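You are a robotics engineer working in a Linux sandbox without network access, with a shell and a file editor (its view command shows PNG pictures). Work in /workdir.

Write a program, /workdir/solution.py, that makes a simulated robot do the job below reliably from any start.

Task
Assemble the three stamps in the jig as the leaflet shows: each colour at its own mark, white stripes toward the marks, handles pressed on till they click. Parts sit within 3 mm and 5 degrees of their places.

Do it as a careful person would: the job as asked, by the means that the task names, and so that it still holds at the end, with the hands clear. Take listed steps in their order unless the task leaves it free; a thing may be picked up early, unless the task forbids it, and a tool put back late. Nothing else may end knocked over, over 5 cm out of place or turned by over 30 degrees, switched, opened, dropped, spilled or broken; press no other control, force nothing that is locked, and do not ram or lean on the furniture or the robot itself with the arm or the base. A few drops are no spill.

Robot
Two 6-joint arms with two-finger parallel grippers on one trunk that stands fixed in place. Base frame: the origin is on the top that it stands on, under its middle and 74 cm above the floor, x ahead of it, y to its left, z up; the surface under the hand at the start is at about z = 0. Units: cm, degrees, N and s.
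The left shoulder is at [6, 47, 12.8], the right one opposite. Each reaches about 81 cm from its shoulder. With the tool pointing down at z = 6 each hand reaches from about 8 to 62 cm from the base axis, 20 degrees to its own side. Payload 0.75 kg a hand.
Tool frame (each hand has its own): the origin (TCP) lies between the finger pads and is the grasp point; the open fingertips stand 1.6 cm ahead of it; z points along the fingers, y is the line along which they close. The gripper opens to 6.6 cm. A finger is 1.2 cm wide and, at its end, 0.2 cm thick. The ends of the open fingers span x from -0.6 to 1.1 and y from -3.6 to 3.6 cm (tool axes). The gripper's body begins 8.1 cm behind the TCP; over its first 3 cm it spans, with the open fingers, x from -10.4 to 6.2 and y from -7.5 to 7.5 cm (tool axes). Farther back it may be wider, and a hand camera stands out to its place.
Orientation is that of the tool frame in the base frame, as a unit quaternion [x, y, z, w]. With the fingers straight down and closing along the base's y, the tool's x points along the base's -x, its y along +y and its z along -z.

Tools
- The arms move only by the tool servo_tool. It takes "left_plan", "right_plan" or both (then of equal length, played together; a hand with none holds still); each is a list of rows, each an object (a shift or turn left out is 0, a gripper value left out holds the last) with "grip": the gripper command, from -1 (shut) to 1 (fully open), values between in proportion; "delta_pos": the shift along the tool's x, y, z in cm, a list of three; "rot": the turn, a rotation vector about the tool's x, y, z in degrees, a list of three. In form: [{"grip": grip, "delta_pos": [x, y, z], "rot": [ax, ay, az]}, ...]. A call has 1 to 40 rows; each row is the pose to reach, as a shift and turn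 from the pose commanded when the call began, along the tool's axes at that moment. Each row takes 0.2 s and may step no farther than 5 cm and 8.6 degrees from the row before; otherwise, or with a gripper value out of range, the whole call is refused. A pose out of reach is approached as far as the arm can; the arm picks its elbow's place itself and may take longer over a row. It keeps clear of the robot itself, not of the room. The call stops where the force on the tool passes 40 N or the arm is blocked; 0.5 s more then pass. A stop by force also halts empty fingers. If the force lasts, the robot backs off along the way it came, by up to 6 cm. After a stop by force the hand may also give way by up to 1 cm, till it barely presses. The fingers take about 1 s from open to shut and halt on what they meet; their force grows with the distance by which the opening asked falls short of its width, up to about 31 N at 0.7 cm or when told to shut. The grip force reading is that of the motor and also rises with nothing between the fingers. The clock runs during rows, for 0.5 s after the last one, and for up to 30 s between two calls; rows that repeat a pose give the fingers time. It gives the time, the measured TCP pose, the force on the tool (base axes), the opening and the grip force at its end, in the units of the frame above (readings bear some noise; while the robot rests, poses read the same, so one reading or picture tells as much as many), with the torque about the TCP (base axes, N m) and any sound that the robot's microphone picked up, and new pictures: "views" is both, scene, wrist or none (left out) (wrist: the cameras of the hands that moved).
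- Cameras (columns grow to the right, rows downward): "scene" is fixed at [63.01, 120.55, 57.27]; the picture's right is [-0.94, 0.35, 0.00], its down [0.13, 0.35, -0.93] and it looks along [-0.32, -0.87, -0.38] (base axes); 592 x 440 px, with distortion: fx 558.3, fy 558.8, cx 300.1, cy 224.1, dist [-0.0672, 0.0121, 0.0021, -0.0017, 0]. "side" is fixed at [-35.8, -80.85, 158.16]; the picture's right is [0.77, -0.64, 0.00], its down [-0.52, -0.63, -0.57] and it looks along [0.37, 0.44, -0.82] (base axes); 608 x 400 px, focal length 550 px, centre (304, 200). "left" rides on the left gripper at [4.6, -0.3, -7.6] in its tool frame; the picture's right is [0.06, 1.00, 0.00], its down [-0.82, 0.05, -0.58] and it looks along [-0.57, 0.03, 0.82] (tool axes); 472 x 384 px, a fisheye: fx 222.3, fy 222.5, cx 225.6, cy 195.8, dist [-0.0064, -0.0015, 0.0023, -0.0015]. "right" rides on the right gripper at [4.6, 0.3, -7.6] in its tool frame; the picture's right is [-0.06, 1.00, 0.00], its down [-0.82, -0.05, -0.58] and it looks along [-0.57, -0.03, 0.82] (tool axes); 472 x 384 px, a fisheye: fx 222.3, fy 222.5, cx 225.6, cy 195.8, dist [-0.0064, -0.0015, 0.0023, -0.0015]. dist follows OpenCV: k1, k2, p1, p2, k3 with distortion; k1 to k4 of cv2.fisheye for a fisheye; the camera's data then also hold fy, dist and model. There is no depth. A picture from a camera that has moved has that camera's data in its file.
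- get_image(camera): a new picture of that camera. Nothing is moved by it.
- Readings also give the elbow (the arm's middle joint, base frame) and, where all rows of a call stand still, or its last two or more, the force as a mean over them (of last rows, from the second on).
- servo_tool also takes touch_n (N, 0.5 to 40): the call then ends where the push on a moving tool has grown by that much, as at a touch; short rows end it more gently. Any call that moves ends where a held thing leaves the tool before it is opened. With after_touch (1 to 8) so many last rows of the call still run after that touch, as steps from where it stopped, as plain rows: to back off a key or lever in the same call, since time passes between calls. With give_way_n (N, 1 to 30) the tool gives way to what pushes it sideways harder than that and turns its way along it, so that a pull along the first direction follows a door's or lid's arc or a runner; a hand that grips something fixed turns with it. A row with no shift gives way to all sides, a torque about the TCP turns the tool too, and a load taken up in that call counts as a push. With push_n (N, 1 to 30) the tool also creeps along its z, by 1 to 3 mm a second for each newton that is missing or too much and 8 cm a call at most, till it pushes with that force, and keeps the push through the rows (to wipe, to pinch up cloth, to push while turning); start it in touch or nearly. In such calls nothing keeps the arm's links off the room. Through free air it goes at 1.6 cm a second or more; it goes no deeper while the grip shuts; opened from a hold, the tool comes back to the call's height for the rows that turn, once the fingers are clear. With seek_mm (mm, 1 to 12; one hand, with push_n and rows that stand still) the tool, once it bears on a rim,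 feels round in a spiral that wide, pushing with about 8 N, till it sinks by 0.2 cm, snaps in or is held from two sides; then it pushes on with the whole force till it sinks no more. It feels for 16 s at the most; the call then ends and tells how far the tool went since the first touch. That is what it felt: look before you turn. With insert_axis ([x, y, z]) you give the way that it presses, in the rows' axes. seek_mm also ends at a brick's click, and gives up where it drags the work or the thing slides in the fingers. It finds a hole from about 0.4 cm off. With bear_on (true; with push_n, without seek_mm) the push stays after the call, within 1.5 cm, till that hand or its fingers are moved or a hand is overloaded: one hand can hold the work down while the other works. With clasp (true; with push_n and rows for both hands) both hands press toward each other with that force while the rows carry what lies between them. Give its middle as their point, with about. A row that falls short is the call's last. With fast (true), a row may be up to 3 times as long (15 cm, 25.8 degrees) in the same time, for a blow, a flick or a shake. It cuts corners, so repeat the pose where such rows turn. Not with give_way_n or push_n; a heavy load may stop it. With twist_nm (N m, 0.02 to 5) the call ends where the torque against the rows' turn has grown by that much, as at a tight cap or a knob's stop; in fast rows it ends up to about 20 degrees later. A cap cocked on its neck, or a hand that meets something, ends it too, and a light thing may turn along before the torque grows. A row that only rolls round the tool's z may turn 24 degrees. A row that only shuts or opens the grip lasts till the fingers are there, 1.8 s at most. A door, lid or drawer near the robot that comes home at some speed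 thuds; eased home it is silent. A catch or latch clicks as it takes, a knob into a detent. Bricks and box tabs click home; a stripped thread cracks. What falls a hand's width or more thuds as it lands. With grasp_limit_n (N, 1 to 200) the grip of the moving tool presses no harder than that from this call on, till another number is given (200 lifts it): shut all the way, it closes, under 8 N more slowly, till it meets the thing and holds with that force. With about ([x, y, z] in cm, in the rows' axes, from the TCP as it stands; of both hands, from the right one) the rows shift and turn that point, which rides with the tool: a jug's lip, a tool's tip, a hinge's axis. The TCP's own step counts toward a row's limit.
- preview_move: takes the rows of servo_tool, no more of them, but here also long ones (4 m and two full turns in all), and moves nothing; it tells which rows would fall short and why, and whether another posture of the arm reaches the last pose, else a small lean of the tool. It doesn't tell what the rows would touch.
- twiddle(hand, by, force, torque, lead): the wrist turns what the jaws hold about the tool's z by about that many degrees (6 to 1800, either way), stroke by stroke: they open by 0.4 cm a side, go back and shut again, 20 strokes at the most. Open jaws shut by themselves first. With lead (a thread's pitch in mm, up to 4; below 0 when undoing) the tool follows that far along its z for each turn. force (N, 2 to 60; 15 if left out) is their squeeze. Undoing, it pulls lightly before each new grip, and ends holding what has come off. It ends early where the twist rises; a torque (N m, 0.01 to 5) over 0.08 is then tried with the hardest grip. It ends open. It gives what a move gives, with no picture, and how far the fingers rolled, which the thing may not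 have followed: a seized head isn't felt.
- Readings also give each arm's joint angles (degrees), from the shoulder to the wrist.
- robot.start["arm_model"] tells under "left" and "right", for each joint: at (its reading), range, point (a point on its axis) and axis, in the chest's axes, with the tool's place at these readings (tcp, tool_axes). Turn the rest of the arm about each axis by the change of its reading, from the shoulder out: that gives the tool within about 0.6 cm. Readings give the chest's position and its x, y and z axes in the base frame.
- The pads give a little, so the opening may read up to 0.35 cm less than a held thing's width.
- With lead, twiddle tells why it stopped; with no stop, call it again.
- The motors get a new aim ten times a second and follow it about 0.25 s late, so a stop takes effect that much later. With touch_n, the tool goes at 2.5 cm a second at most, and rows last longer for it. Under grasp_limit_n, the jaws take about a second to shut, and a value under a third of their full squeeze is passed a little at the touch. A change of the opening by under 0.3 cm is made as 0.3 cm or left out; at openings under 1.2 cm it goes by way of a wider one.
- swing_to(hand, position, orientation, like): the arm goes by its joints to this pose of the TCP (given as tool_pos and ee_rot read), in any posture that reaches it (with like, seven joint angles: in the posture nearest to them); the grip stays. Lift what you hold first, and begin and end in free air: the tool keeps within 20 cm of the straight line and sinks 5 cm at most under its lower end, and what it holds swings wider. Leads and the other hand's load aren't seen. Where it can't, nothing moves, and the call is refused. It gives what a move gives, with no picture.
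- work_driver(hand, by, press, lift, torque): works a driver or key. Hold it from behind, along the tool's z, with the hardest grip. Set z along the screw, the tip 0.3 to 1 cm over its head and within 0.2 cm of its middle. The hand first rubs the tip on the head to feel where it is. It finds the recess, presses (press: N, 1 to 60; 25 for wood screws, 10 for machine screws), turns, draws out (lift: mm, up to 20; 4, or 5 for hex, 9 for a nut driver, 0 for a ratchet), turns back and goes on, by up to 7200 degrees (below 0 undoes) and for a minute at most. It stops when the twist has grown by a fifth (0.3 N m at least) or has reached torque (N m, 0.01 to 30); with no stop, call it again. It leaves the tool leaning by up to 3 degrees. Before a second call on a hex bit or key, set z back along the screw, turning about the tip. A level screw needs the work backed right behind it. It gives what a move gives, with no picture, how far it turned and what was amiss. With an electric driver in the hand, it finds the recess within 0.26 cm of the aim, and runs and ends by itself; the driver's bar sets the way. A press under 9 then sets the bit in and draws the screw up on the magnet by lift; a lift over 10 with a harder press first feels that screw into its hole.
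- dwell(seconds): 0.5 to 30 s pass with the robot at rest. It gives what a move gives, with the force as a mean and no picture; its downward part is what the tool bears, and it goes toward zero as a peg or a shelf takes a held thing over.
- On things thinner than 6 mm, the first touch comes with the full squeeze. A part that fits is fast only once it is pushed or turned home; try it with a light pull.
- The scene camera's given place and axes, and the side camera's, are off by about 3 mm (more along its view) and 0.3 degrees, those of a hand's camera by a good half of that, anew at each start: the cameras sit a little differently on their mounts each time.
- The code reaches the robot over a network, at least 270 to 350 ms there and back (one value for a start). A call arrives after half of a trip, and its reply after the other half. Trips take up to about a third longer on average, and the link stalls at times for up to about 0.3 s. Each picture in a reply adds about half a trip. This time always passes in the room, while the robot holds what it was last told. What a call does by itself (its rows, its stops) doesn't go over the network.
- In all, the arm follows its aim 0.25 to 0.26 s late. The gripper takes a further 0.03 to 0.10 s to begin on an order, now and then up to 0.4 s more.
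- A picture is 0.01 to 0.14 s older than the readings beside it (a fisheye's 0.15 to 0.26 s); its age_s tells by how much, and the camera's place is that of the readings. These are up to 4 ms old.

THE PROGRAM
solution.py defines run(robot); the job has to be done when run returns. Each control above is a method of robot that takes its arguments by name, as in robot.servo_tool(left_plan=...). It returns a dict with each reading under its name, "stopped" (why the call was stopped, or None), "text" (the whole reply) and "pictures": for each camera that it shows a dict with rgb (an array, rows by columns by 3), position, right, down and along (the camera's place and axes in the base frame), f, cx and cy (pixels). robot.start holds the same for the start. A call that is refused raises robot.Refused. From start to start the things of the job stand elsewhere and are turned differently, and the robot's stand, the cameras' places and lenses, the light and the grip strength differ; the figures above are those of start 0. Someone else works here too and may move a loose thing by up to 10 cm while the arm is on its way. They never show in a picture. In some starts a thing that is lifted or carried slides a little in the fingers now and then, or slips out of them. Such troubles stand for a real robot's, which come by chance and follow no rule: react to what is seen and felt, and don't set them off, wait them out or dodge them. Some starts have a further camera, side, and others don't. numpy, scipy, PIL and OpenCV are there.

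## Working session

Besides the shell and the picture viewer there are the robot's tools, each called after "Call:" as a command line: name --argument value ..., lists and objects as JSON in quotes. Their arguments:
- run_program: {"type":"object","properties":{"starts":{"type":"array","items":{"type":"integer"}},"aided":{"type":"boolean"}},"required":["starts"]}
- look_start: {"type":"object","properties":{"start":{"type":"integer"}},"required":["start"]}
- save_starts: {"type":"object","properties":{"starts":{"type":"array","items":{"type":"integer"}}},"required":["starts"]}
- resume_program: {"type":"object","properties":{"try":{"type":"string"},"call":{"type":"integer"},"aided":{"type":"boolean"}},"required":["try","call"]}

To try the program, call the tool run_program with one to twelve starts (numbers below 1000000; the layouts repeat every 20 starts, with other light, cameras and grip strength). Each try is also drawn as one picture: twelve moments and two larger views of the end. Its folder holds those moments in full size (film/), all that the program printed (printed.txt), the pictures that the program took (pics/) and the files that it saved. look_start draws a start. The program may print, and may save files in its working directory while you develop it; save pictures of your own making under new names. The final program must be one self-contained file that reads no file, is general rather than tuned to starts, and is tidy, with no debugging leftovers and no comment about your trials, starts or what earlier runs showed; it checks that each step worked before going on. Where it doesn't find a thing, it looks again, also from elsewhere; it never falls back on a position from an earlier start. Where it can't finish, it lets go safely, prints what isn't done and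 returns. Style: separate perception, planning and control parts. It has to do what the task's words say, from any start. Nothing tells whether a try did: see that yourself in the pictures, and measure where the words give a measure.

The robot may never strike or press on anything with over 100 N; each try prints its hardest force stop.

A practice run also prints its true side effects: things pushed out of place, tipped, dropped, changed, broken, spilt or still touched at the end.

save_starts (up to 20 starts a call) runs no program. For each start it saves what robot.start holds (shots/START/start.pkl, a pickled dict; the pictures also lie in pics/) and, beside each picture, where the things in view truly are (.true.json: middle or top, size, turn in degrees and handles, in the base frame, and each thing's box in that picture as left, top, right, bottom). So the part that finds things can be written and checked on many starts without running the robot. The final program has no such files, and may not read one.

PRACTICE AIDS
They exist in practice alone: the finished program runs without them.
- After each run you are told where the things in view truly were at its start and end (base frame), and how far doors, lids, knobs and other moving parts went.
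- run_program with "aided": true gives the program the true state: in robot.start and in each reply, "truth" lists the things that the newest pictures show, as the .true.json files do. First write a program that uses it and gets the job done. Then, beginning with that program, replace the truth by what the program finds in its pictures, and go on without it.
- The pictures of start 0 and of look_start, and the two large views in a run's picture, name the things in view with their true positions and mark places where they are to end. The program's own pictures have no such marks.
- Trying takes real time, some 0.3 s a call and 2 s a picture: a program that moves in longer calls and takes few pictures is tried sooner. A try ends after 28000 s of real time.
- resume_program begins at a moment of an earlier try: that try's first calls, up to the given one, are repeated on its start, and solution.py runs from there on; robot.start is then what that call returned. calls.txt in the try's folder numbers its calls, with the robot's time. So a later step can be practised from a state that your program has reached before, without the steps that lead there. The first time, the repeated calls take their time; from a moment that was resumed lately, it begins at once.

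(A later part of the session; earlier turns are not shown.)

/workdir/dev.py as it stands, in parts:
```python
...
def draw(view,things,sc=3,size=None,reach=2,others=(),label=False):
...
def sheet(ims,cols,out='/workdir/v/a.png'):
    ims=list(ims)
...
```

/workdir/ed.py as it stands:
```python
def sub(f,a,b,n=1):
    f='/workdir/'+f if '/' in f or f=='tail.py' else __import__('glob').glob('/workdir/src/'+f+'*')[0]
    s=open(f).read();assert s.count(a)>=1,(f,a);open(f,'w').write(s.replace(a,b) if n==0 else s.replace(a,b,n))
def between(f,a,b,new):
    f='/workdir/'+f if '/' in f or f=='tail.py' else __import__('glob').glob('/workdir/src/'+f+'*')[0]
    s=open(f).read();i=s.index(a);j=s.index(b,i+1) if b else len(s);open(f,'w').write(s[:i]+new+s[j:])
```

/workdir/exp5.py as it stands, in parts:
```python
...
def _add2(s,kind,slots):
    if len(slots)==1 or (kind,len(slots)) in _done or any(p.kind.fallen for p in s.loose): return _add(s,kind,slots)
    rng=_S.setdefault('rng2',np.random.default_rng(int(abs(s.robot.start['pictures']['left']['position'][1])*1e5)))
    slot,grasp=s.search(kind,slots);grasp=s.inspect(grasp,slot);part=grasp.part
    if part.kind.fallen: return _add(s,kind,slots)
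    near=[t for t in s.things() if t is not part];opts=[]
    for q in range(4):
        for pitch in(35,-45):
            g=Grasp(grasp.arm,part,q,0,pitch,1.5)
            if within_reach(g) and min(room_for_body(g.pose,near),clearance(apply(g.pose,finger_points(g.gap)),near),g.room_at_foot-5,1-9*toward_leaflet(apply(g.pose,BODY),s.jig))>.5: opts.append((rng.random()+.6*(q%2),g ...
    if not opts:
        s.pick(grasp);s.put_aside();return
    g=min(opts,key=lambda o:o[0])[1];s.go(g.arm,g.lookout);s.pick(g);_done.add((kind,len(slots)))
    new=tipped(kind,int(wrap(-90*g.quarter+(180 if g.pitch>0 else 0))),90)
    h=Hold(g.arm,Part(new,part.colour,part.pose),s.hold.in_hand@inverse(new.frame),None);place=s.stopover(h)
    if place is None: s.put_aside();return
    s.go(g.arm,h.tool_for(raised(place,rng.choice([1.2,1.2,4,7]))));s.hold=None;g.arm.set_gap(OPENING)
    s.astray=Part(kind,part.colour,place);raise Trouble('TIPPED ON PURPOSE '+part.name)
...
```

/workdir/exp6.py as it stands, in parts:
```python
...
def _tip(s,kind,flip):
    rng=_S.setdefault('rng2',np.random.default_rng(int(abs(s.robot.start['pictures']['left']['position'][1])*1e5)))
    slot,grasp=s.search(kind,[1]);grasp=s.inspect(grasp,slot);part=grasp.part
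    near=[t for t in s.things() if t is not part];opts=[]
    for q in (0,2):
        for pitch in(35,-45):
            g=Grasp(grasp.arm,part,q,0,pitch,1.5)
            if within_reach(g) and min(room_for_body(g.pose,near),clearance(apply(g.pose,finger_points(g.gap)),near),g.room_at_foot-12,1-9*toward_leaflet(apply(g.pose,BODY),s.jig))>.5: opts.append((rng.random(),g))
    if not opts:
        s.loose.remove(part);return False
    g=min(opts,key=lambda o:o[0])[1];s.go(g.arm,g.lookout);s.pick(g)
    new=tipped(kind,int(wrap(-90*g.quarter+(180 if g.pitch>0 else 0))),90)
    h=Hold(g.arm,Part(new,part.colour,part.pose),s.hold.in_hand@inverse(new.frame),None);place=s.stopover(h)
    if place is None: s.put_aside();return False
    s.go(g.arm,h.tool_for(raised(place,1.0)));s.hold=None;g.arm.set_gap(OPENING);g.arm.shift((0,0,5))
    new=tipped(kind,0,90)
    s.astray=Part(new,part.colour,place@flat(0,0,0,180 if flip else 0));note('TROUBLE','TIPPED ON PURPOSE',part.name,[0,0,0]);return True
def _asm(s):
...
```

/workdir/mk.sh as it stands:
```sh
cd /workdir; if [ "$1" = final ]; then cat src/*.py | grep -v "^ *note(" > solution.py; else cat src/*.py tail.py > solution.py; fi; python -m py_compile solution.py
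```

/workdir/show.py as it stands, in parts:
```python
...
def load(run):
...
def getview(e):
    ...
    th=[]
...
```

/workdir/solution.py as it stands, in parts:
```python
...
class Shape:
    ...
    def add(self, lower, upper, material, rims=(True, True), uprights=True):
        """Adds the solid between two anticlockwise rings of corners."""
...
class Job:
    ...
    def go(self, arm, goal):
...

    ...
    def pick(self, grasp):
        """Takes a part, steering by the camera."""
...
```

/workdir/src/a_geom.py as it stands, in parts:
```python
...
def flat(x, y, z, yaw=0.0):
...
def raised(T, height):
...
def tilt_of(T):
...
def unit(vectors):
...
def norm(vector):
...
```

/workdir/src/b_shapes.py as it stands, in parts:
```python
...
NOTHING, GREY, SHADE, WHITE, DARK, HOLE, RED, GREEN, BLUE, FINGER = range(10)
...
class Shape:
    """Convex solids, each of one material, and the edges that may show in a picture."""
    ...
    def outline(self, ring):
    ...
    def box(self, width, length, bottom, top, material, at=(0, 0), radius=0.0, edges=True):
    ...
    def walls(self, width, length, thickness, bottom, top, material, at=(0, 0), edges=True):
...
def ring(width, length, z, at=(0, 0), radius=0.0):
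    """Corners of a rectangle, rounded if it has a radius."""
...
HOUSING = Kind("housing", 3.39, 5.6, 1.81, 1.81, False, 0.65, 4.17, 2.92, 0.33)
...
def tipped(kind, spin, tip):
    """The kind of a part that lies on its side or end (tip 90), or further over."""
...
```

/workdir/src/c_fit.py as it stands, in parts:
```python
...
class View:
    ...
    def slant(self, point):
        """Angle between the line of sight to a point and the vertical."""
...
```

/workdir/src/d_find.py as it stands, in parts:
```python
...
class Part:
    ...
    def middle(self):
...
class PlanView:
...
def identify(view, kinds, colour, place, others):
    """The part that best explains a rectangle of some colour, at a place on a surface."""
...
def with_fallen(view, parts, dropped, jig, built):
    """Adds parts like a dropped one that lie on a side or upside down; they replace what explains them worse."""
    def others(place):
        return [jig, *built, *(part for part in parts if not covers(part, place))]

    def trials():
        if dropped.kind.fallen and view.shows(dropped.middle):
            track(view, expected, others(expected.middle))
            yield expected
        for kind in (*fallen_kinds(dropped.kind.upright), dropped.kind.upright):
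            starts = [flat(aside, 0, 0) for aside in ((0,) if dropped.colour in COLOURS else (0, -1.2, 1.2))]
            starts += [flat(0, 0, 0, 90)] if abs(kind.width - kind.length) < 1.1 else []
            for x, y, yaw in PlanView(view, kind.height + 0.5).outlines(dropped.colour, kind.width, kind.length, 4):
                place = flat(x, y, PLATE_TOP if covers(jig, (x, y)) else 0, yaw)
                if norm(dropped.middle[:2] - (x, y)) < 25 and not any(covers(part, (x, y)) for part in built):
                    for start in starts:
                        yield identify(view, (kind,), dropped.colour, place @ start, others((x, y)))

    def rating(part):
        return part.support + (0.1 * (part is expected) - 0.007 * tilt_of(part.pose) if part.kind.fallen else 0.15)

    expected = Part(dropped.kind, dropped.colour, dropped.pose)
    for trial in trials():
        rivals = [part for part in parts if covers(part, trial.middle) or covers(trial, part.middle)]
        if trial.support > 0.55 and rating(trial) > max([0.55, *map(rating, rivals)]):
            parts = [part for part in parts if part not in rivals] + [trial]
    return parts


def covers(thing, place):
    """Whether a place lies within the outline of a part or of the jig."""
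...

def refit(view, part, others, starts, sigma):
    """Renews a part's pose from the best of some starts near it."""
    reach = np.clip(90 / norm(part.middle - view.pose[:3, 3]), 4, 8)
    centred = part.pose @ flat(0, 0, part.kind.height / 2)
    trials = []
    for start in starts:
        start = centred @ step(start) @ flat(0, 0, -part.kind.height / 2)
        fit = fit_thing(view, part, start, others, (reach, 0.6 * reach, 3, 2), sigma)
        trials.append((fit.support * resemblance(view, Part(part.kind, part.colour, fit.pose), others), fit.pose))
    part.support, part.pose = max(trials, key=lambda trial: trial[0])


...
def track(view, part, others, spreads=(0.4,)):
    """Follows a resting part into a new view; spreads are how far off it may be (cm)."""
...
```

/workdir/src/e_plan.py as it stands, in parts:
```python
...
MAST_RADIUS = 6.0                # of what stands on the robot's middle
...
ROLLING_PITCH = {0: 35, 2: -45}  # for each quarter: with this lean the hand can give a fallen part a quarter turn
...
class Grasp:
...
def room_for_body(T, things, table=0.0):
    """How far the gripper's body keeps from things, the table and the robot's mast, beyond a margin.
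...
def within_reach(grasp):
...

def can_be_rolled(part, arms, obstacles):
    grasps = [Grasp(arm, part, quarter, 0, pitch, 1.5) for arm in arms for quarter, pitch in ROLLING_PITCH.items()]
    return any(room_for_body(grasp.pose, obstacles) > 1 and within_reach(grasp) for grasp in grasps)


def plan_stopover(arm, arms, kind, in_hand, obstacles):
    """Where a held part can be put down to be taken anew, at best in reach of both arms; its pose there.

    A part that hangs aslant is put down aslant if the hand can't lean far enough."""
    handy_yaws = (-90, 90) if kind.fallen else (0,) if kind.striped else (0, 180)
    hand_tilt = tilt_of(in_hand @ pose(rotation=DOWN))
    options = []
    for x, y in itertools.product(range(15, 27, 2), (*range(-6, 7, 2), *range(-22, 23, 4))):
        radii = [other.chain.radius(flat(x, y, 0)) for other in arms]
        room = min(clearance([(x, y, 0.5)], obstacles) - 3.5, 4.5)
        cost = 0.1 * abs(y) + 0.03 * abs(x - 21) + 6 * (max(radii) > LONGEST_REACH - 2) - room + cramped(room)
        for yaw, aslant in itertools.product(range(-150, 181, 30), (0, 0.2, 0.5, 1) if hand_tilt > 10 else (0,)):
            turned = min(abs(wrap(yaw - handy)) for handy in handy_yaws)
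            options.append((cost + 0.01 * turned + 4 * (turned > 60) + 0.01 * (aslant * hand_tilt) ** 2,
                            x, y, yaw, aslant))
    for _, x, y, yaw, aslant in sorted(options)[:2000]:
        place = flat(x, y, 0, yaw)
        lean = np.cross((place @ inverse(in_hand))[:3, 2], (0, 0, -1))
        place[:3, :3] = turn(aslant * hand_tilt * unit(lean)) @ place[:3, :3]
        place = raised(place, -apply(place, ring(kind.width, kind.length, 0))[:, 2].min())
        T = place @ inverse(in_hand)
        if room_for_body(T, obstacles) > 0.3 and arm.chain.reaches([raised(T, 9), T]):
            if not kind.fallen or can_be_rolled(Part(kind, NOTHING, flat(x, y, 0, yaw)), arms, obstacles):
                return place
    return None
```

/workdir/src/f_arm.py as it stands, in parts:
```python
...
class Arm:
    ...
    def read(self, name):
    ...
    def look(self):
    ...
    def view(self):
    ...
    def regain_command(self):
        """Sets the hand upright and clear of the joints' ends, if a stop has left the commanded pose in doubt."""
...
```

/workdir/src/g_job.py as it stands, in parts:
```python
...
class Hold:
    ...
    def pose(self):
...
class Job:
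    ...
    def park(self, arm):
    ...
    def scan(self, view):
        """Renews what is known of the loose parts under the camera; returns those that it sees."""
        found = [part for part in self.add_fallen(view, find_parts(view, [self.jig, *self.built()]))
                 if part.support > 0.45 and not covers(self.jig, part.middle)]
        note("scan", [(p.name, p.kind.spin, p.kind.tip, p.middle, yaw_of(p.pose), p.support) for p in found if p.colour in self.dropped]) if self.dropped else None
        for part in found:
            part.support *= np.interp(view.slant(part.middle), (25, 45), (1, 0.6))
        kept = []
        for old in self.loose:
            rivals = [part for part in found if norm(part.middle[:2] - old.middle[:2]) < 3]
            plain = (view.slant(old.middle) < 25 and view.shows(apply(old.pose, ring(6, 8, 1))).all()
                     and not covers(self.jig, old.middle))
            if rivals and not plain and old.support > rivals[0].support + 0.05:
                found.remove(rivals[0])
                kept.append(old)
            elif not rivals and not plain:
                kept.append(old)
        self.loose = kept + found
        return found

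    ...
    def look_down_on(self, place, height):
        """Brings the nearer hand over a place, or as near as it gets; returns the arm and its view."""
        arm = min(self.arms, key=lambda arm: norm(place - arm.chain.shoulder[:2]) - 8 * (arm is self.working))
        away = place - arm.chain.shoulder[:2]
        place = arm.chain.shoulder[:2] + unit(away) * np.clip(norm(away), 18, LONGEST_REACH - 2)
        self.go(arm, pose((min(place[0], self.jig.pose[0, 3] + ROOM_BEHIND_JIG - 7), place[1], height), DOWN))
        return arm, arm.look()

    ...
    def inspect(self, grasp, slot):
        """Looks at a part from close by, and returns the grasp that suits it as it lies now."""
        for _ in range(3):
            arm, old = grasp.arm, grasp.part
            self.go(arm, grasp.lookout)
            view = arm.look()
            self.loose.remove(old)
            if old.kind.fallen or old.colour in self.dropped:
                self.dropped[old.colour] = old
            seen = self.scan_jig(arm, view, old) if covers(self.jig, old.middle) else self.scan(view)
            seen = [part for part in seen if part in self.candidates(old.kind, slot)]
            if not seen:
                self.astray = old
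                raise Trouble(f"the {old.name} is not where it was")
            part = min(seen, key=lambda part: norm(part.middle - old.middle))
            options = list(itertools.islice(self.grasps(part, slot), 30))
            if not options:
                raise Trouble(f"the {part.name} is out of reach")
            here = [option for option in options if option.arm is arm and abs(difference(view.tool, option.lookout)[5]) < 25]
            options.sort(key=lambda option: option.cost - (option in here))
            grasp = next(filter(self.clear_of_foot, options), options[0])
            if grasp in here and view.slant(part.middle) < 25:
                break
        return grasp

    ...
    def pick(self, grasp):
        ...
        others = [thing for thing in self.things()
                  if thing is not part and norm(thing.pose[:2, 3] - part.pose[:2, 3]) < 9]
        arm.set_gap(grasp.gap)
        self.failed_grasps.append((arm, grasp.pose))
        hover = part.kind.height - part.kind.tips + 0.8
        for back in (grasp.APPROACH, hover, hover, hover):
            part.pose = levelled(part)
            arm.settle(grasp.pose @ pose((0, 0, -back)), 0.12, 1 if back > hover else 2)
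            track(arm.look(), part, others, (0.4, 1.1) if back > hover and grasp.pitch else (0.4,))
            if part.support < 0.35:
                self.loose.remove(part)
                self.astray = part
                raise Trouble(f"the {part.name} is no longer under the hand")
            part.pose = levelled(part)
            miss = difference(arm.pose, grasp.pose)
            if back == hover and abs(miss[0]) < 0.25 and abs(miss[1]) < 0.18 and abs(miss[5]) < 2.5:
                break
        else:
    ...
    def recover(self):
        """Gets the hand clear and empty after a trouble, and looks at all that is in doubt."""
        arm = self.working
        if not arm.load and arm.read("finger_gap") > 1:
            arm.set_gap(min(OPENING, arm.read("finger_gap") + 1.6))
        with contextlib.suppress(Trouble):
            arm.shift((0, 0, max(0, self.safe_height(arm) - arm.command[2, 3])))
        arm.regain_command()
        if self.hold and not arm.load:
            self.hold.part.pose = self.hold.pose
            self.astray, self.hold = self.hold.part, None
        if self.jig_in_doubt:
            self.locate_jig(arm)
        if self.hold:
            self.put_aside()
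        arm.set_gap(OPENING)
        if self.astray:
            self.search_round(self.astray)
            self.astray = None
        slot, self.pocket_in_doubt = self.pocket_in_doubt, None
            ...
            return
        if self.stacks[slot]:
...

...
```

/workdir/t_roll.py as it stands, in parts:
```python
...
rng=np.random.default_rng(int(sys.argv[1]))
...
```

Call:
run_program --starts '[202,206]' --aided true

```text
start 202: the program ran to its end; ended at 188 s after 73 calls; force stops 0; side effects: none; picture: runs/031_start202/film.png
truly, at the start (base frame, cm): dust cover middle [24.3, 25.7, 1.4], turned -91.0 degrees; red die holder middle [35.4, 34.1, 2.7], turned -144.0 degrees; stamp housing middle [20.5, -23.8, 1.5], turned 46.0 degrees; dust cover middle [30.6, 25.7, 1.4], turned 139.0 degrees; blue die holder middle [47.0, 38.3, 2.7], turned 164.0 degrees; stamp housing middle [45.8, -16.8, 1.5], turned 59.0 degrees; dust cover middle [41.5, 20.0, 1.4], turned 6.0 degrees; green die holder middle [16.5, 23.0, 2.4], turned 13.0 degrees; stamp housing middle [31.1, -33.5, 1.5], turned -103.0 degrees; red stamp handle middle [41.2, -36.9, 1.7], turned -169.0 degrees; blue stamp handle middle [23.5, -31.6, 1.7], turned 0.0 degrees; green stamp handle middle [28.5, -20.9, 1.7], turned 75.0 degrees; stamp jig middle [34.0, 2.0, 1.0], turned -90.0 degrees; cover board middle [33.9, 31.1, 0.3], turned -91.0 degrees; handle board middle [35.0, -28.5, 0.3], turned -90.0 degrees; stamp leaflet middle [61.1, -9.0, 13.3], turned -90.0 degrees
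truly, at the end (base frame, cm): dust cover middle [24.3, 25.7, 1.4], turned -91.0 degrees; red die holder middle [35.4, 34.1, 2.7], turned -144.0 degrees; stamp housing middle [20.5, -23.8, 1.5], turned 46.0 degrees; dust cover middle [30.6, 25.7, 1.4], turned 139.0 degrees; blue die holder middle [47.0, 38.3, 2.7], turned 164.0 degrees; stamp housing middle [45.8, -16.8, 1.5], turned 59.0 degrees; dust cover middle [41.5, 20.0, 1.4], turned 6.0 degrees; green die holder middle [16.5, 23.0, 2.4], turned 13.0 degrees; stamp housing middle [31.1, -33.5, 1.5], turned -103.0 degrees; red stamp handle middle [41.2, -36.9, 1.7], turned -169.0 degrees; blue stamp handle middle [23.5, -31.6, 1.7], turned 0.0 degrees; green stamp handle middle [28.5, -20.9, 1.7], turned 75.0 degrees; cover board middle [33.9, 31.1, 0.3], turned -91.0 degrees; handle board middle [35.0, -28.5, 0.3], turned -90.0 degrees; printed yellow t-shirt middle [32.1, 56.3, 3.2], its own corners (two of the hem, then the upper outer ends) [[32.5, 48.4, 0.1], [31.7, 55.6, 0.1], [41.9, 61.2, 0.1], [24.4, 50.8, 0.1]], the middle of its top edge [34.3, 64.7, 0.5], 20% lying open; stamp jig middle [34.0, 2.0, 1.0], turned -90.0 degrees
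The green stamp is not done, it lacks: dust cover, die holder, housing, handle. The blue stamp is not done, it lacks: dust cover, die holder, housing, handle. The red stamp is not done, it lacks: dust cover, die holder, housing, handle. 0 troubles
calls 73 pics 23 cpu 27

start 206: the program ran to its end; ended at 379 s after 162 calls; force stops 0; side effects: none; picture: runs/031_start206/film.png
truly, at the start (base frame, cm): dust cover middle [22.0, 38.0, 1.4], turned 175.0 degrees; red die holder middle [31.3, 14.2, 2.5], turned 80.0 degrees; stamp housing middle [21.7, -27.2, 1.5], turned 7.0 degrees; dust cover middle [33.0, 28.7, 1.4], turned -170.0 degrees; blue die holder middle [41.4, 22.2, 2.7], turned 78.0 degrees; stamp housing middle [34.7, -20.8, 1.4], turned 143.0 degrees; dust cover middle [46.1, 16.2, 1.4], turned 176.0 degrees; green die holder middle [8.7, 18.5, 2.1], turned 141.0 degrees; stamp housing middle [39.5, -30.4, 1.5], turned -115.0 degrees; red stamp handle middle [50.0, -32.1, 1.6], turned -41.0 degrees; blue stamp handle middle [22.1, -36.3, 1.7], turned 109.0 degrees; green stamp handle middle [41.8, -39.3, 1.7], turned -172.0 degrees; stamp jig middle [34.0, -3.0, 1.0], turned -90.0 degrees; stamp leaflet middle [61.0, -3.0, 13.3], turned -90.0 degrees; cover board middle [35.0, 27.5, 0.3], turned -90.0 degrees; handle board middle [34.2, -34.2, 0.3], turned -89.0 degrees
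truly, at the end (base frame, cm): 
The green stamp is not done, it lacks: dust cover, die holder, housing, handle. The blue stamp is not done, it lacks: dust cover, die holder, housing, handle. The red stamp is not done, it lacks: dust cover, die holder, housing, handle. 5 troubles
calls 162 pics 34 cpu 36
```

```bash
cd /workdir; cut -c1-200 runs/031_start202/notes.txt | tail -32; echo; grep -v TRUTH runs/031_start206/notes.txt | cut -c1-200 | tail -50
```

```text
c28 p9 loose [[blue die holder [46.81 38.48 1.73] 0.90] [dust cover [41.41 19.95 1.37] 0.79] [red die holder [35.05 34.08 1.78] 0.89] [dust cover [30.22 25.57 1.87] 0.79] [dust cover [24.10 25.38 1.45
c31 p10 TEXT every row is in reach
c34 p11       TRUTH [[stamp hou [31.10 -33.50 1.50] -103.00 0]]
c36 p12       TRUTH [[stamp hou [45.80 -16.80 1.50] 59.00 0]]
c45 p15       TRUTH [[dust cove [24.30 25.70 1.40] -91.00 0]]
c54 p18       TRUTH [[stamp hou [31.10 -33.50 1.50] -103.00 0]]
c60 p19       TRUTH [[dust cove [24.30 25.70 1.40] -91.00 0]]
c61 p19 TEXT every row is in reach
c64 p20       TRUTH [[dust cove [30.60 25.70 1.40] 139.00 0]]
c67 p21       TRUTH [[dust cove [24.30 25.70 1.40] -91.00 0]]
c68 p21 TEXT every row is in reach
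c71 p22       TRUTH [[dust cove [30.60 25.70 1.40] 139.00 0]]

c28 p9 loose [[dust cover [46.26 16.33 1.21] 0.84] [red die holder [31.44 14.17 1.22] 0.88] [blue die holder [41.66 22.12 1.55] 0.91] [dust cover [33.07 28.60 1.72] 0.74] [dust cover [22.22 37.91 1.40
c38 p12 at grasp [0.13 -0.08 0.00 0.40 0.04 0.18] 0.72
c40 p12 stopover fallen housing 90 [[19.00 0.00 0.00] -90.00 0.00]
c44 p12 TROUBLE TIPPED ON PURPOSE housing [0 0 0]
c51 p13 scan []
c53 p14 scan [[housing 0 0 [1.46 -0.33 1.42] 178.51 0.51] [fallen housing 0 90 [20.78 -0.47 1.59] 85.51 0.66]]
c55 p15 scan [[fallen housing 0 90 [20.67 -0.08 1.57] 85.91 0.93]]
c55 p15 take fallen housing 1 right 0 False 3.49 o/p/s 0 0 1.50 [20.73 -0.06 -0.12] 2.15
c62 p17 at grasp [-0.07 0.05 0.00 -0.05 -0.16 -0.09] 0.96
c64 p17 stopover fallen housing 90 [[19.00 0.00 0.00] -90.00 0.00]
c67 p18 held [-0.29 -0.02 -3.11 -0.13 -0.77 0.19] 0.87
c73 p18 set down [19.04 0.12 -0.06] 0.33 [0.80 1.90 11.50]
c77 p19 scan [[fallen housing 0 90 [19.39 0.22 1.62] -91.37 0.99] [fallen housing 0 90 [19.07 2.05 1.99] 88.61 0.57]]
c80 p20 scan [[fallen housing 0 90 [19.32 0.17 1.59] -91.52 0.93]]
c80 p20 take fallen housing 1 right 2 False 3.49 o/p/s 0 0 1.50 [19.36 0.19 -0.10] 1.38
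c87 p22 at grasp [-0.02 0.03 0.03 -0.04 0.16 0.18] 0.94
c89 p22 stopover fallen housing 90 [[19.00 0.00 0.00] -90.00 0.00]
c91 p23 held [-0.34 -0.02 -3.16 0.88 -0.24 -179.72] 0.88
c98 p23 set down [18.97 0.10 -0.16] 0.50 [2.50 6.90 13.50]
c103 p24 scan [[fallen housing 0 90 [19.30 0.15 1.58] -90.68 0.99]]
c103 p24 take fallen housing 1 right 0 True 0.48 o/p/s 0 35 1.50 [19.33 0.18 -0.11] 1.36
c109 p26 at grasp [0.80 0.21 -0.24 -0.30 0.74 -0.04] 0.85
c111 p26 stopover housing 0 [[17.00 0.00 0.00] 180.00 0.00]
c111 p26 stopover housing 0 [[17.00 0.00 0.00] 180.00 0.00]
c115 p27 held [-1.79 0.01 -1.85 0.15 56.63 -0.20] 0.61
c122 p27 set down [16.83 -0.17 -0.73] 0.85 [2.30 0.30 7.70]
c124 p27 TROUBLE END housing [0 0 0]
c127 p27 TEXT right hand out of reach, approached as far as the arm can: row 1 (row 1: the arm would meet the robot's body; short by 0.7 cm and 1.0 degrees)
c127 p27 TROUBLE the arm fell short [4.59 -0.76 11.11]
c130 p27 TROUBLE it found no way there; nothing moved [4.63 -0.72 11.30]
c133 p27 TROUBLE it found no way there; nothing moved [4.63 -0.68 11.37]
c136 p27 TROUBLE it found no way there; nothing moved [4.64 -0.66 11.49]
c139 p27 TROUBLE it found no way there; nothing moved [4.65 -0.62 11.55]
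c151 p30 TEXT every row is in reach
```

```bash
cd /workdir && grep -n "TRUTH\|c1[4-6]" runs/031_start206/notes.txt | cut -c1-160 | tail -14; tail -32 runs/031_start206/calls.txt | cut -c1-160; BOX=0,0,472,384 python show.py 031_start206 1 3 13 14 24 26 27 28
```

```text
12:c55 p15       TRUTH [[stamp hou [20.30 -0.60 1.70] 179.00 90]]
15:c58 p16       TRUTH [[stamp hou [20.30 -0.60 1.70] 179.00 90]]
16:c61 p17       TRUTH [[stamp hou [20.30 -0.60 1.70] 179.00 90]]
19:c67 p18       TRUTH [[stamp hou [18.90 -0.60 5.10] 2.00 93]]
22:c77 p19       TRUTH [[stamp hou [19.10 -0.30 1.70] 1.00 90]]
24:c80 p20       TRUTH [[stamp hou [19.10 -0.30 1.70] 1.00 90]]
27:c83 p21       TRUTH [[stamp hou [19.10 -0.30 1.70] 1.00 90]]
28:c86 p22       TRUTH [[stamp hou [19.10 -0.30 1.70] 1.00 90]]
31:c91 p23       TRUTH [[stamp hou [19.10 -0.60 5.20] 2.00 91]]
34:c103 p24       TRUTH [[stamp hou [19.00 -0.40 1.70] 2.00 90]]
37:c106 p25       TRUTH [[stamp hou [19.00 -0.40 1.70] 2.00 90]]
38:c108 p26       TRUTH [[stamp hou [19.00 -0.40 1.70] 2.00 90]]
42:c115 p27       TRUTH [[stamp hou [17.20 -0.10 5.30] -90.00 178]]
52:c151 p30 TEXT every row is in reach
127 299.2 s servo_tool
128 300.8 s servo_tool
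129 301.9 s servo_tool
130 303.8 s servo_tool
131 304.9 s servo_tool
132 306.8 s servo_tool
133 307.9 s servo_tool
134 309.8 s servo_tool
135 310.8 s servo_tool
136 313.2 s servo_tool
137 314.2 s servo_tool
138 319.6 s servo_tool
139 320.6 s swing_to
140 325.3 s servo_tool
141 326.3 s servo_tool
142 332.7 s servo_tool
143 337.5 s servo_tool
144 338.9 s servo_tool
145 340.0 s servo_tool
146 343.1 s servo_tool
147 343.4 s preview_move
148 348.4 s servo_tool
149 353.2 s servo_tool
150 355.8 s servo_tool
151 356.9 s servo_tool
152 363.0 s servo_tool
153 364.0 s servo_tool
154 370.3 s servo_tool
155 371.3 s servo_tool
156 372.4 s servo_tool
157 378.3 s servo_tool
158 379.3 s swing_to
```

View /workdir/v/a.png

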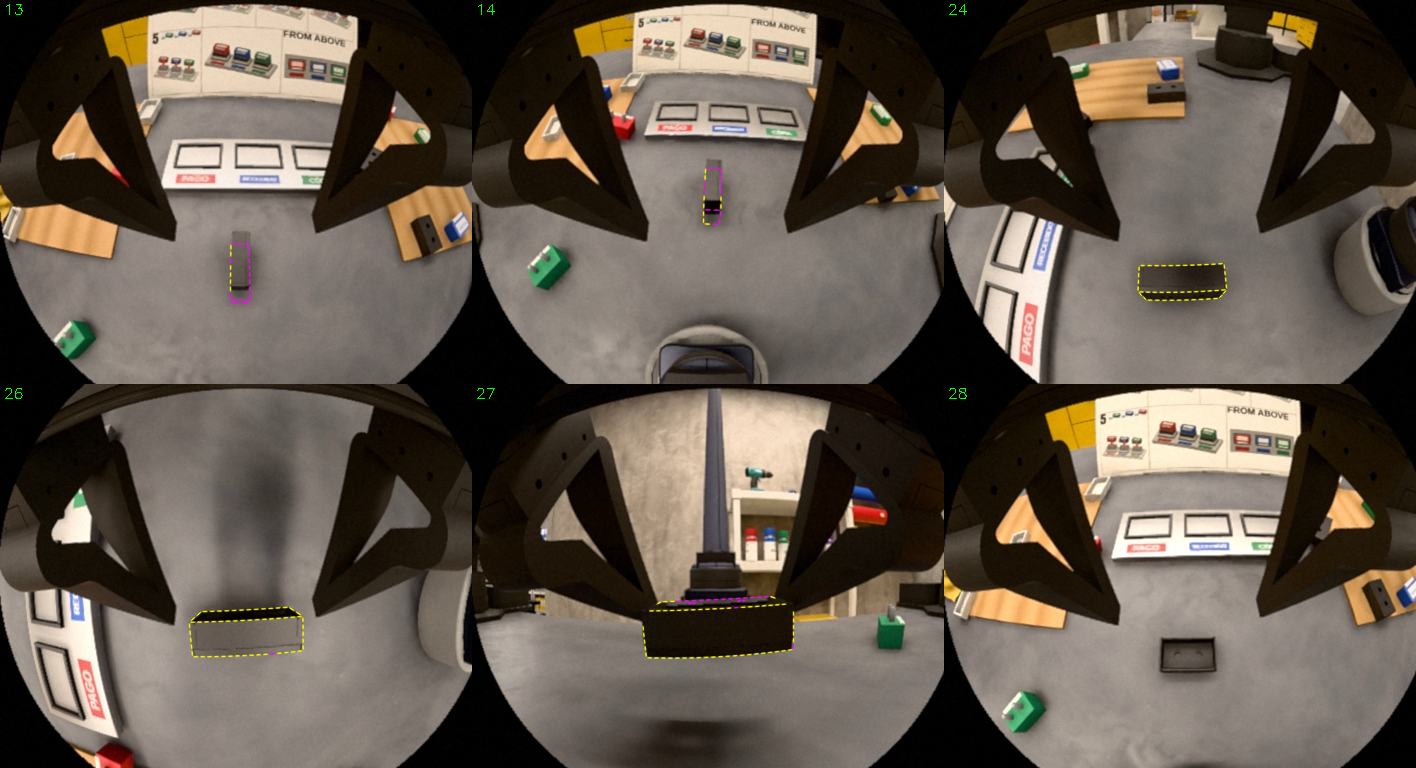

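```bash
cd /workdir && cat > t_dbg.py <<'E'
exec(open('/workdir/show.py').read().split("if __name__")[0])
L=load('031_start206');ims=[]
k=tipped(HOUSING,0,180)
orig=part_shape
def mk(t):
    s=Shape()
    if t==0: s.box(k.width,k.length,0,k.height,DARK)
    else:
        s.walls(k.width,k.length,t,0.3,k.height,DARK,edges=False);s.box(k.width,k.length,0,0.3,DARK,edges=False)
        for ins,z in((0,k.height),(2*t,k.height),(0,0)): s.outline(ring(k.width-ins,k.length-ins,z))
        s.edges+=list(zip(ring(k.width,k.length,0),ring(k.width,k.length,k.height)))
    return s
for i in range(28,len(L)):
    e=L[i];v=getview(e);tt=[t for t in e['truth'] or [] if 'housing' in t['name'] and t['tilt']>150]
    if not tt: continue
    print(i,e['reading'][:3,3],tt[0]['centre'],tt[0]['yaw'],v.slant(np.array(tt[0]['centre'])))
    if v.slant(np.array(tt[0]['centre']))>35: continue
    for t in(0,0.2,0.28):
        S=mk(t);part_shape=lambda kind,c:S if kind is k else orig(kind,c)
        p=identify(v,(k,),DARK,flat(*tt[0]['centre'][:2],0,tt[0]['yaw']+90),[])
        print('  ',t,p.pose[:3,3],tilt_of(p.pose),p.support);ims.append(draw(v,[p],6,(80,60)))
    ims.append(draw(v,[Part(k,DARK,raised(p.pose,0))],6,(80,60),reach=2)*0+cv2.resize(np.clip(v.image[:,:,::-1]*2,0,255).astype(np.uint8)[::-1,::-1][240:300,176:256],None,fx=6,fy=6,interpolation=cv2.INTER_CUBIC))
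sheet(ims,4)
E
python t_dbg.py
```

```text
Traceback (most recent call last):
  File "/workdir/t_dbg.py", line 23, in <module>
    sheet(ims,4)
    ~~~~~^^^^^^^
  File "<string>", line 29, in sheet
ValueError: need at least one array to concatenate
```

View /workdir/v/a.png

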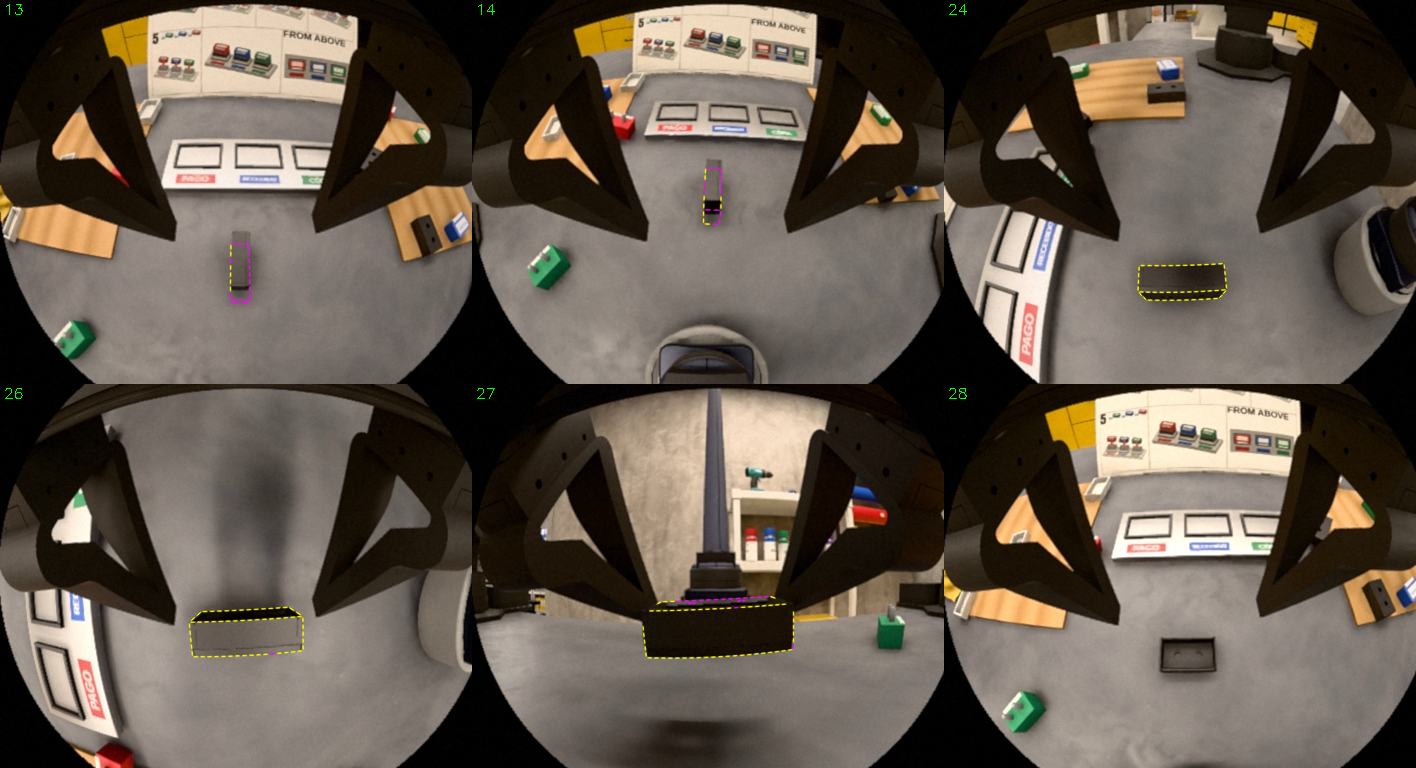

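```bash
cd /workdir && python - <<'E'
s=open('t_dbg.py').read()
s=s.replace("for i in range(28,len(L)):","for i in (28,):").replace("tt=[t for t in e['truth'] or [] if 'housing' in t['name'] and t['tilt']>150]","tt=[dict(centre=[17.2,0,.9],yaw=-90)]")
open('t_dbg.py','w').write(s)
E
python t_dbg.py
```

```text
28 [17.11 -0.   15.33] [17.2, 0, 0.9] -90 11.950179929973244
   0 [17.95  0.52 -1.15] 0.9914897969697751 0.9513173483476934
   0.2 [17.95  0.52 -1.16] 1.0856762805520375 0.9621165794806341
   0.28 [17.93  0.63 -0.05] 12.439047135391874 0.7885529141757583
```

View /workdir/v/a.png

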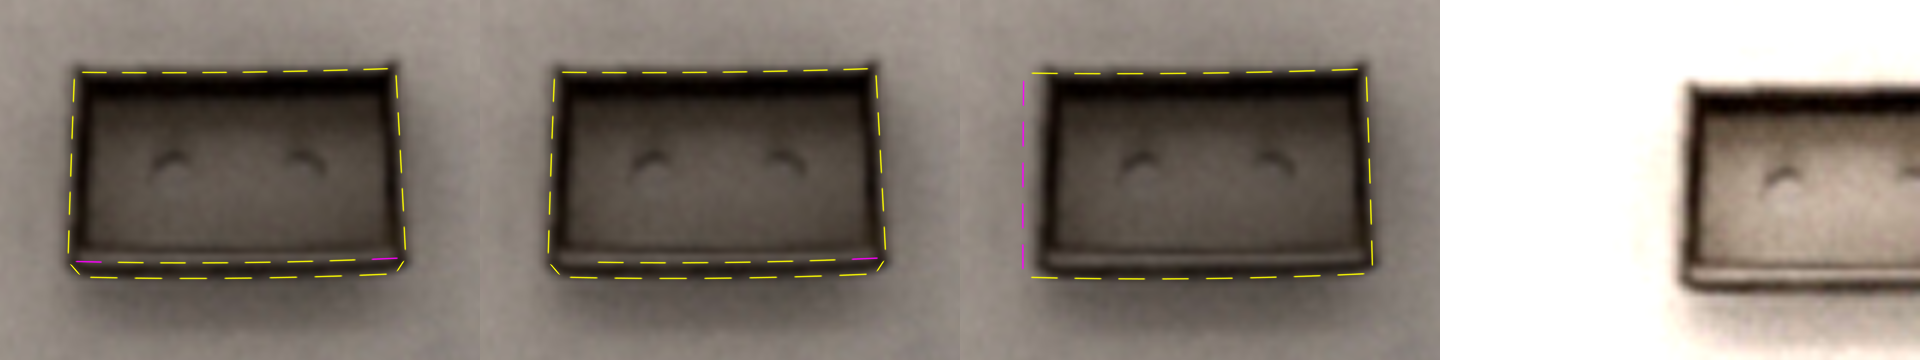

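```bash
cd /workdir && python - <<'E'
from ed import *
sub('d','''def refit(view, part, others, starts, sigma):''','''def keep_above(view, part, table):
    """Brings a fallen part up along the line of sight if its fit lies below the table: a shiny rim may not show."""
    sight = part.middle - view.pose[:3, 3]
    if part.kind.fallen:
        part.pose = pose(sight / sight[2] * max(0, table - 0.2 - part.pose[2, 3])) @ part.pose


def refit(view, part, others, starts, sigma):''')
sub('d','''        if trial.support > 0.55 and rating(trial) > max([0.55, *map(rating, rivals)]):
''','''        if trial.support > 0.55 and rating(trial) > max([0.55, *map(rating, rivals)]):
            keep_above(view, trial, jig.pose[2, 3])
''')
sub('g','''            track(arm.look(), part, others, (0.4, 1.1) if back > hover and grasp.pitch else (0.4,))
''','''            view = arm.look()
            track(view, part, others, (0.4, 1.1) if back > hover and grasp.pitch else (0.4,))
            keep_above(view, part, self.jig.pose[2, 3])
''')
between('e','def can_be_rolled','def plan_stopover','''def can_be_rolled(kind, place, arms, obstacles):
    """Whether a hand could give a fallen part its quarter turn at a place, also if it comes to lie a little askew."""
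    def suits(arm, quarter, askew):
        grasp = Grasp(arm, Part(kind, NOTHING, place @ flat(0, 0, 0, askew)), quarter, 0, ROLLING_PITCH[quarter], 1.5)
        return room_for_body(grasp.pose, obstacles) > 0.7 and within_reach(grasp)

    return any(suits(arm, quarter, -8) and suits(arm, quarter, 8) for arm in arms for quarter in ROLLING_PITCH)


''')
sub('e','can_be_rolled(Part(kind, NOTHING, flat(x, y, 0, yaw)), arms, obstacles)','can_be_rolled(kind, flat(x, y, 0, yaw), arms, obstacles)')
sub('g','''                 if part.support > 0.45 and not covers(self.jig, part.middle)]''','''                 if part.support > 0.45 and not covers(self.jig, part.middle) and norm(part.middle[:2]) > MAST_RADIUS]''')
sub('g','''        away = place - arm.chain.shoulder[:2]
''','''        away = unit(place) * max(norm(place), MAST_RADIUS + 10) - arm.chain.shoulder[:2]
''')
sub('g','''        arm.regain_command()
''','''        try:
            arm.regain_command()
        except self.robot.Refused:
            self.park(arm)
''')
s=open('exp6.py').read()
s=s.replace("g.room_at_foot-12","g.room_at_foot-8").replace("for q in (0,2):","for q in range(4):").replace("opts.append((rng.random(),g))","opts.append((rng.random()+q%2,g))").replace("new=tipped(kind,0,90)\n","new=tipped(kind,90*(g.quarter%2),90)\n")
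open('exp6.py','w').write(s)
E
sh mk.sh; for s in 1 2; do OMP_NUM_THREADS=1 python t_roll.py $s 24 > /tmp/r$s.txt & done; wait; cat /tmp/r1.txt; grep -c OK /tmp/r2.txt; grep -v OK /tmp/r2.txt
```

```text
dus 90/90 (43 -25 y162) | r q0 p0 c3.4 -> (21 -4 y90 t0) | l q0 p35 c0.5 -> (21 0 y0 t11) OK 2.3s
die 90/90 (25 23 y-33) | l q0 p35 c0.3 -> (21 0 y0 t0) OK 0.1s
hou 90/90 (12 18 y14) | l q0 p35 c0.3 -> (21 0 y0 t11) OK 0.4s
han 180/90 (38 -14 y-17) | r q2 p-45 c0.5 -> (19 0 y-60 t9) OK 0.3s
dus 0/90 (25 -21 y-86) | r q0 p35 c0.3 -> (19 0 y180 t11) OK 0.2s
die 90/127 (21 -1 y173) | r q0 p0 c3.5 -> (21 0 y60 t0) | l q0 p35 c0.5 -> (21 0 y60 t0) | l q0 p35 c0.5 -> (21 0 y0 t0) OK 2.4s
hou 0/180 (16 33 y6) | l q2 p-45 c0.2 -> (17 4 y-60 t9) | r q2 p-45 c0.7 -> (21 0 y60 t9) OK 3.2s
han 0/90 (32 19 y41) | l q2 p-45 c0.4 -> (21 0 y-60 t9) OK 0.4s
dus 0/180 (12 2 y-15) | l q2 p-45 c0.5 -> (21 -2 y-60 t9) | r q0 p35 c0.5 -> (19 0 y180 t11) OK 1.9s
die 0/90 (33 25 y33) | l q2 p-45 c0.4 -> (21 0 y-60 t9) OK 0.2s
hou 0/90 (40 1 y4) | l q2 p0 c4.4 -> (19 -2 y-60 t0) | r q0 p35 c0.5 -> (17 0 y180 t11) OK 3.2s
han -90/90 (16 22 y66) | l q0 p35 c0.3 -> (21 -4 y-60 t11) OK 1.8s
dus 0/180 (18 21 y-111) | l q2 p-45 c0.3 -> (21 -2 y-60 t9) | r q0 p35 c0.5 -> (19 0 y180 t11) OK 1.8s
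die 0/90 (40 25 y136) | l q2 p0 c3.4 -> (25 2 y90 t0) | l q0 p35 c0.8 -> (21 0 y-60 t0) OK 5.3s
hou 90/90 (20 -35 y52) | r q0 p35 c0.2 -> (21 0 y180 t11) OK 0.3s
han -90/90 (33 21 y167) | l q0 p35 c0.4 -> (21 -4 y-60 t11) OK 1.6s
dus 0/90 (27 28 y-28) | l q0 p0 c3.3 -> (21 -2 y-60 t0) | r q0 p35 c0.5 -> (19 0 y180 t11) OK 2.2s
die 0/127 (12 12 y151) | l q0 p35 c0.3 -> (15 0 y-30 t0) | r q2 p-45 c0.7 -> (21 0 y60 t9) OK 4.2s
hou 0/180 (37 -20 y119) | r q2 p0 c3.4 -> (19 -2 y-60 t0) | r q0 p35 c0.7 -> (17 -4 y60 t0) | l q2 p-45 c0.7 -> (21 0 y-60 t9) OK 5.7s
han 0/90 (39 -23 y-45) | r q2 p-45 c0.8 -> (21 0 y60 t9) OK 0.3s
dus 0/90 (35 -22 y-37) | r q2 p-45 c0.4 -> (21 0 y60 t9) OK 0.2s
die 0/90 (20 -6 y-142) | r q0 p35 c0.4 -> (21 0 y60 t0) OK 0.2s
hou 90/90 (24 16 y55) | l q0 p35 c0.4 -> (21 0 y0 t11) OK 0.3s
han 90/90 (40 9 y112) | l q0 p35 c0.5 -> (21 0 y0 t0) OK 0.2s
24
```

```bash
cd /workdir && python - <<'E'
s=open('exp5.py').read()
s=s.replace("s.go(g.arm,g.lookout);s.pick(g);_done.add((kind,len(slots)))","_done.add((kind,len(slots)));s.go(g.arm,g.lookout);s.pick(g)").replace("g.room_at_foot-5","g.room_at_foot-9").replace("if len(slots)==1 or","if len(slots)!=3 or")
open('exp5.py','w').write(s)
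E
cat src/*.py tail.py exp5.py > solution.py && python -m py_compile solution.py
```

```text
(no output)
```

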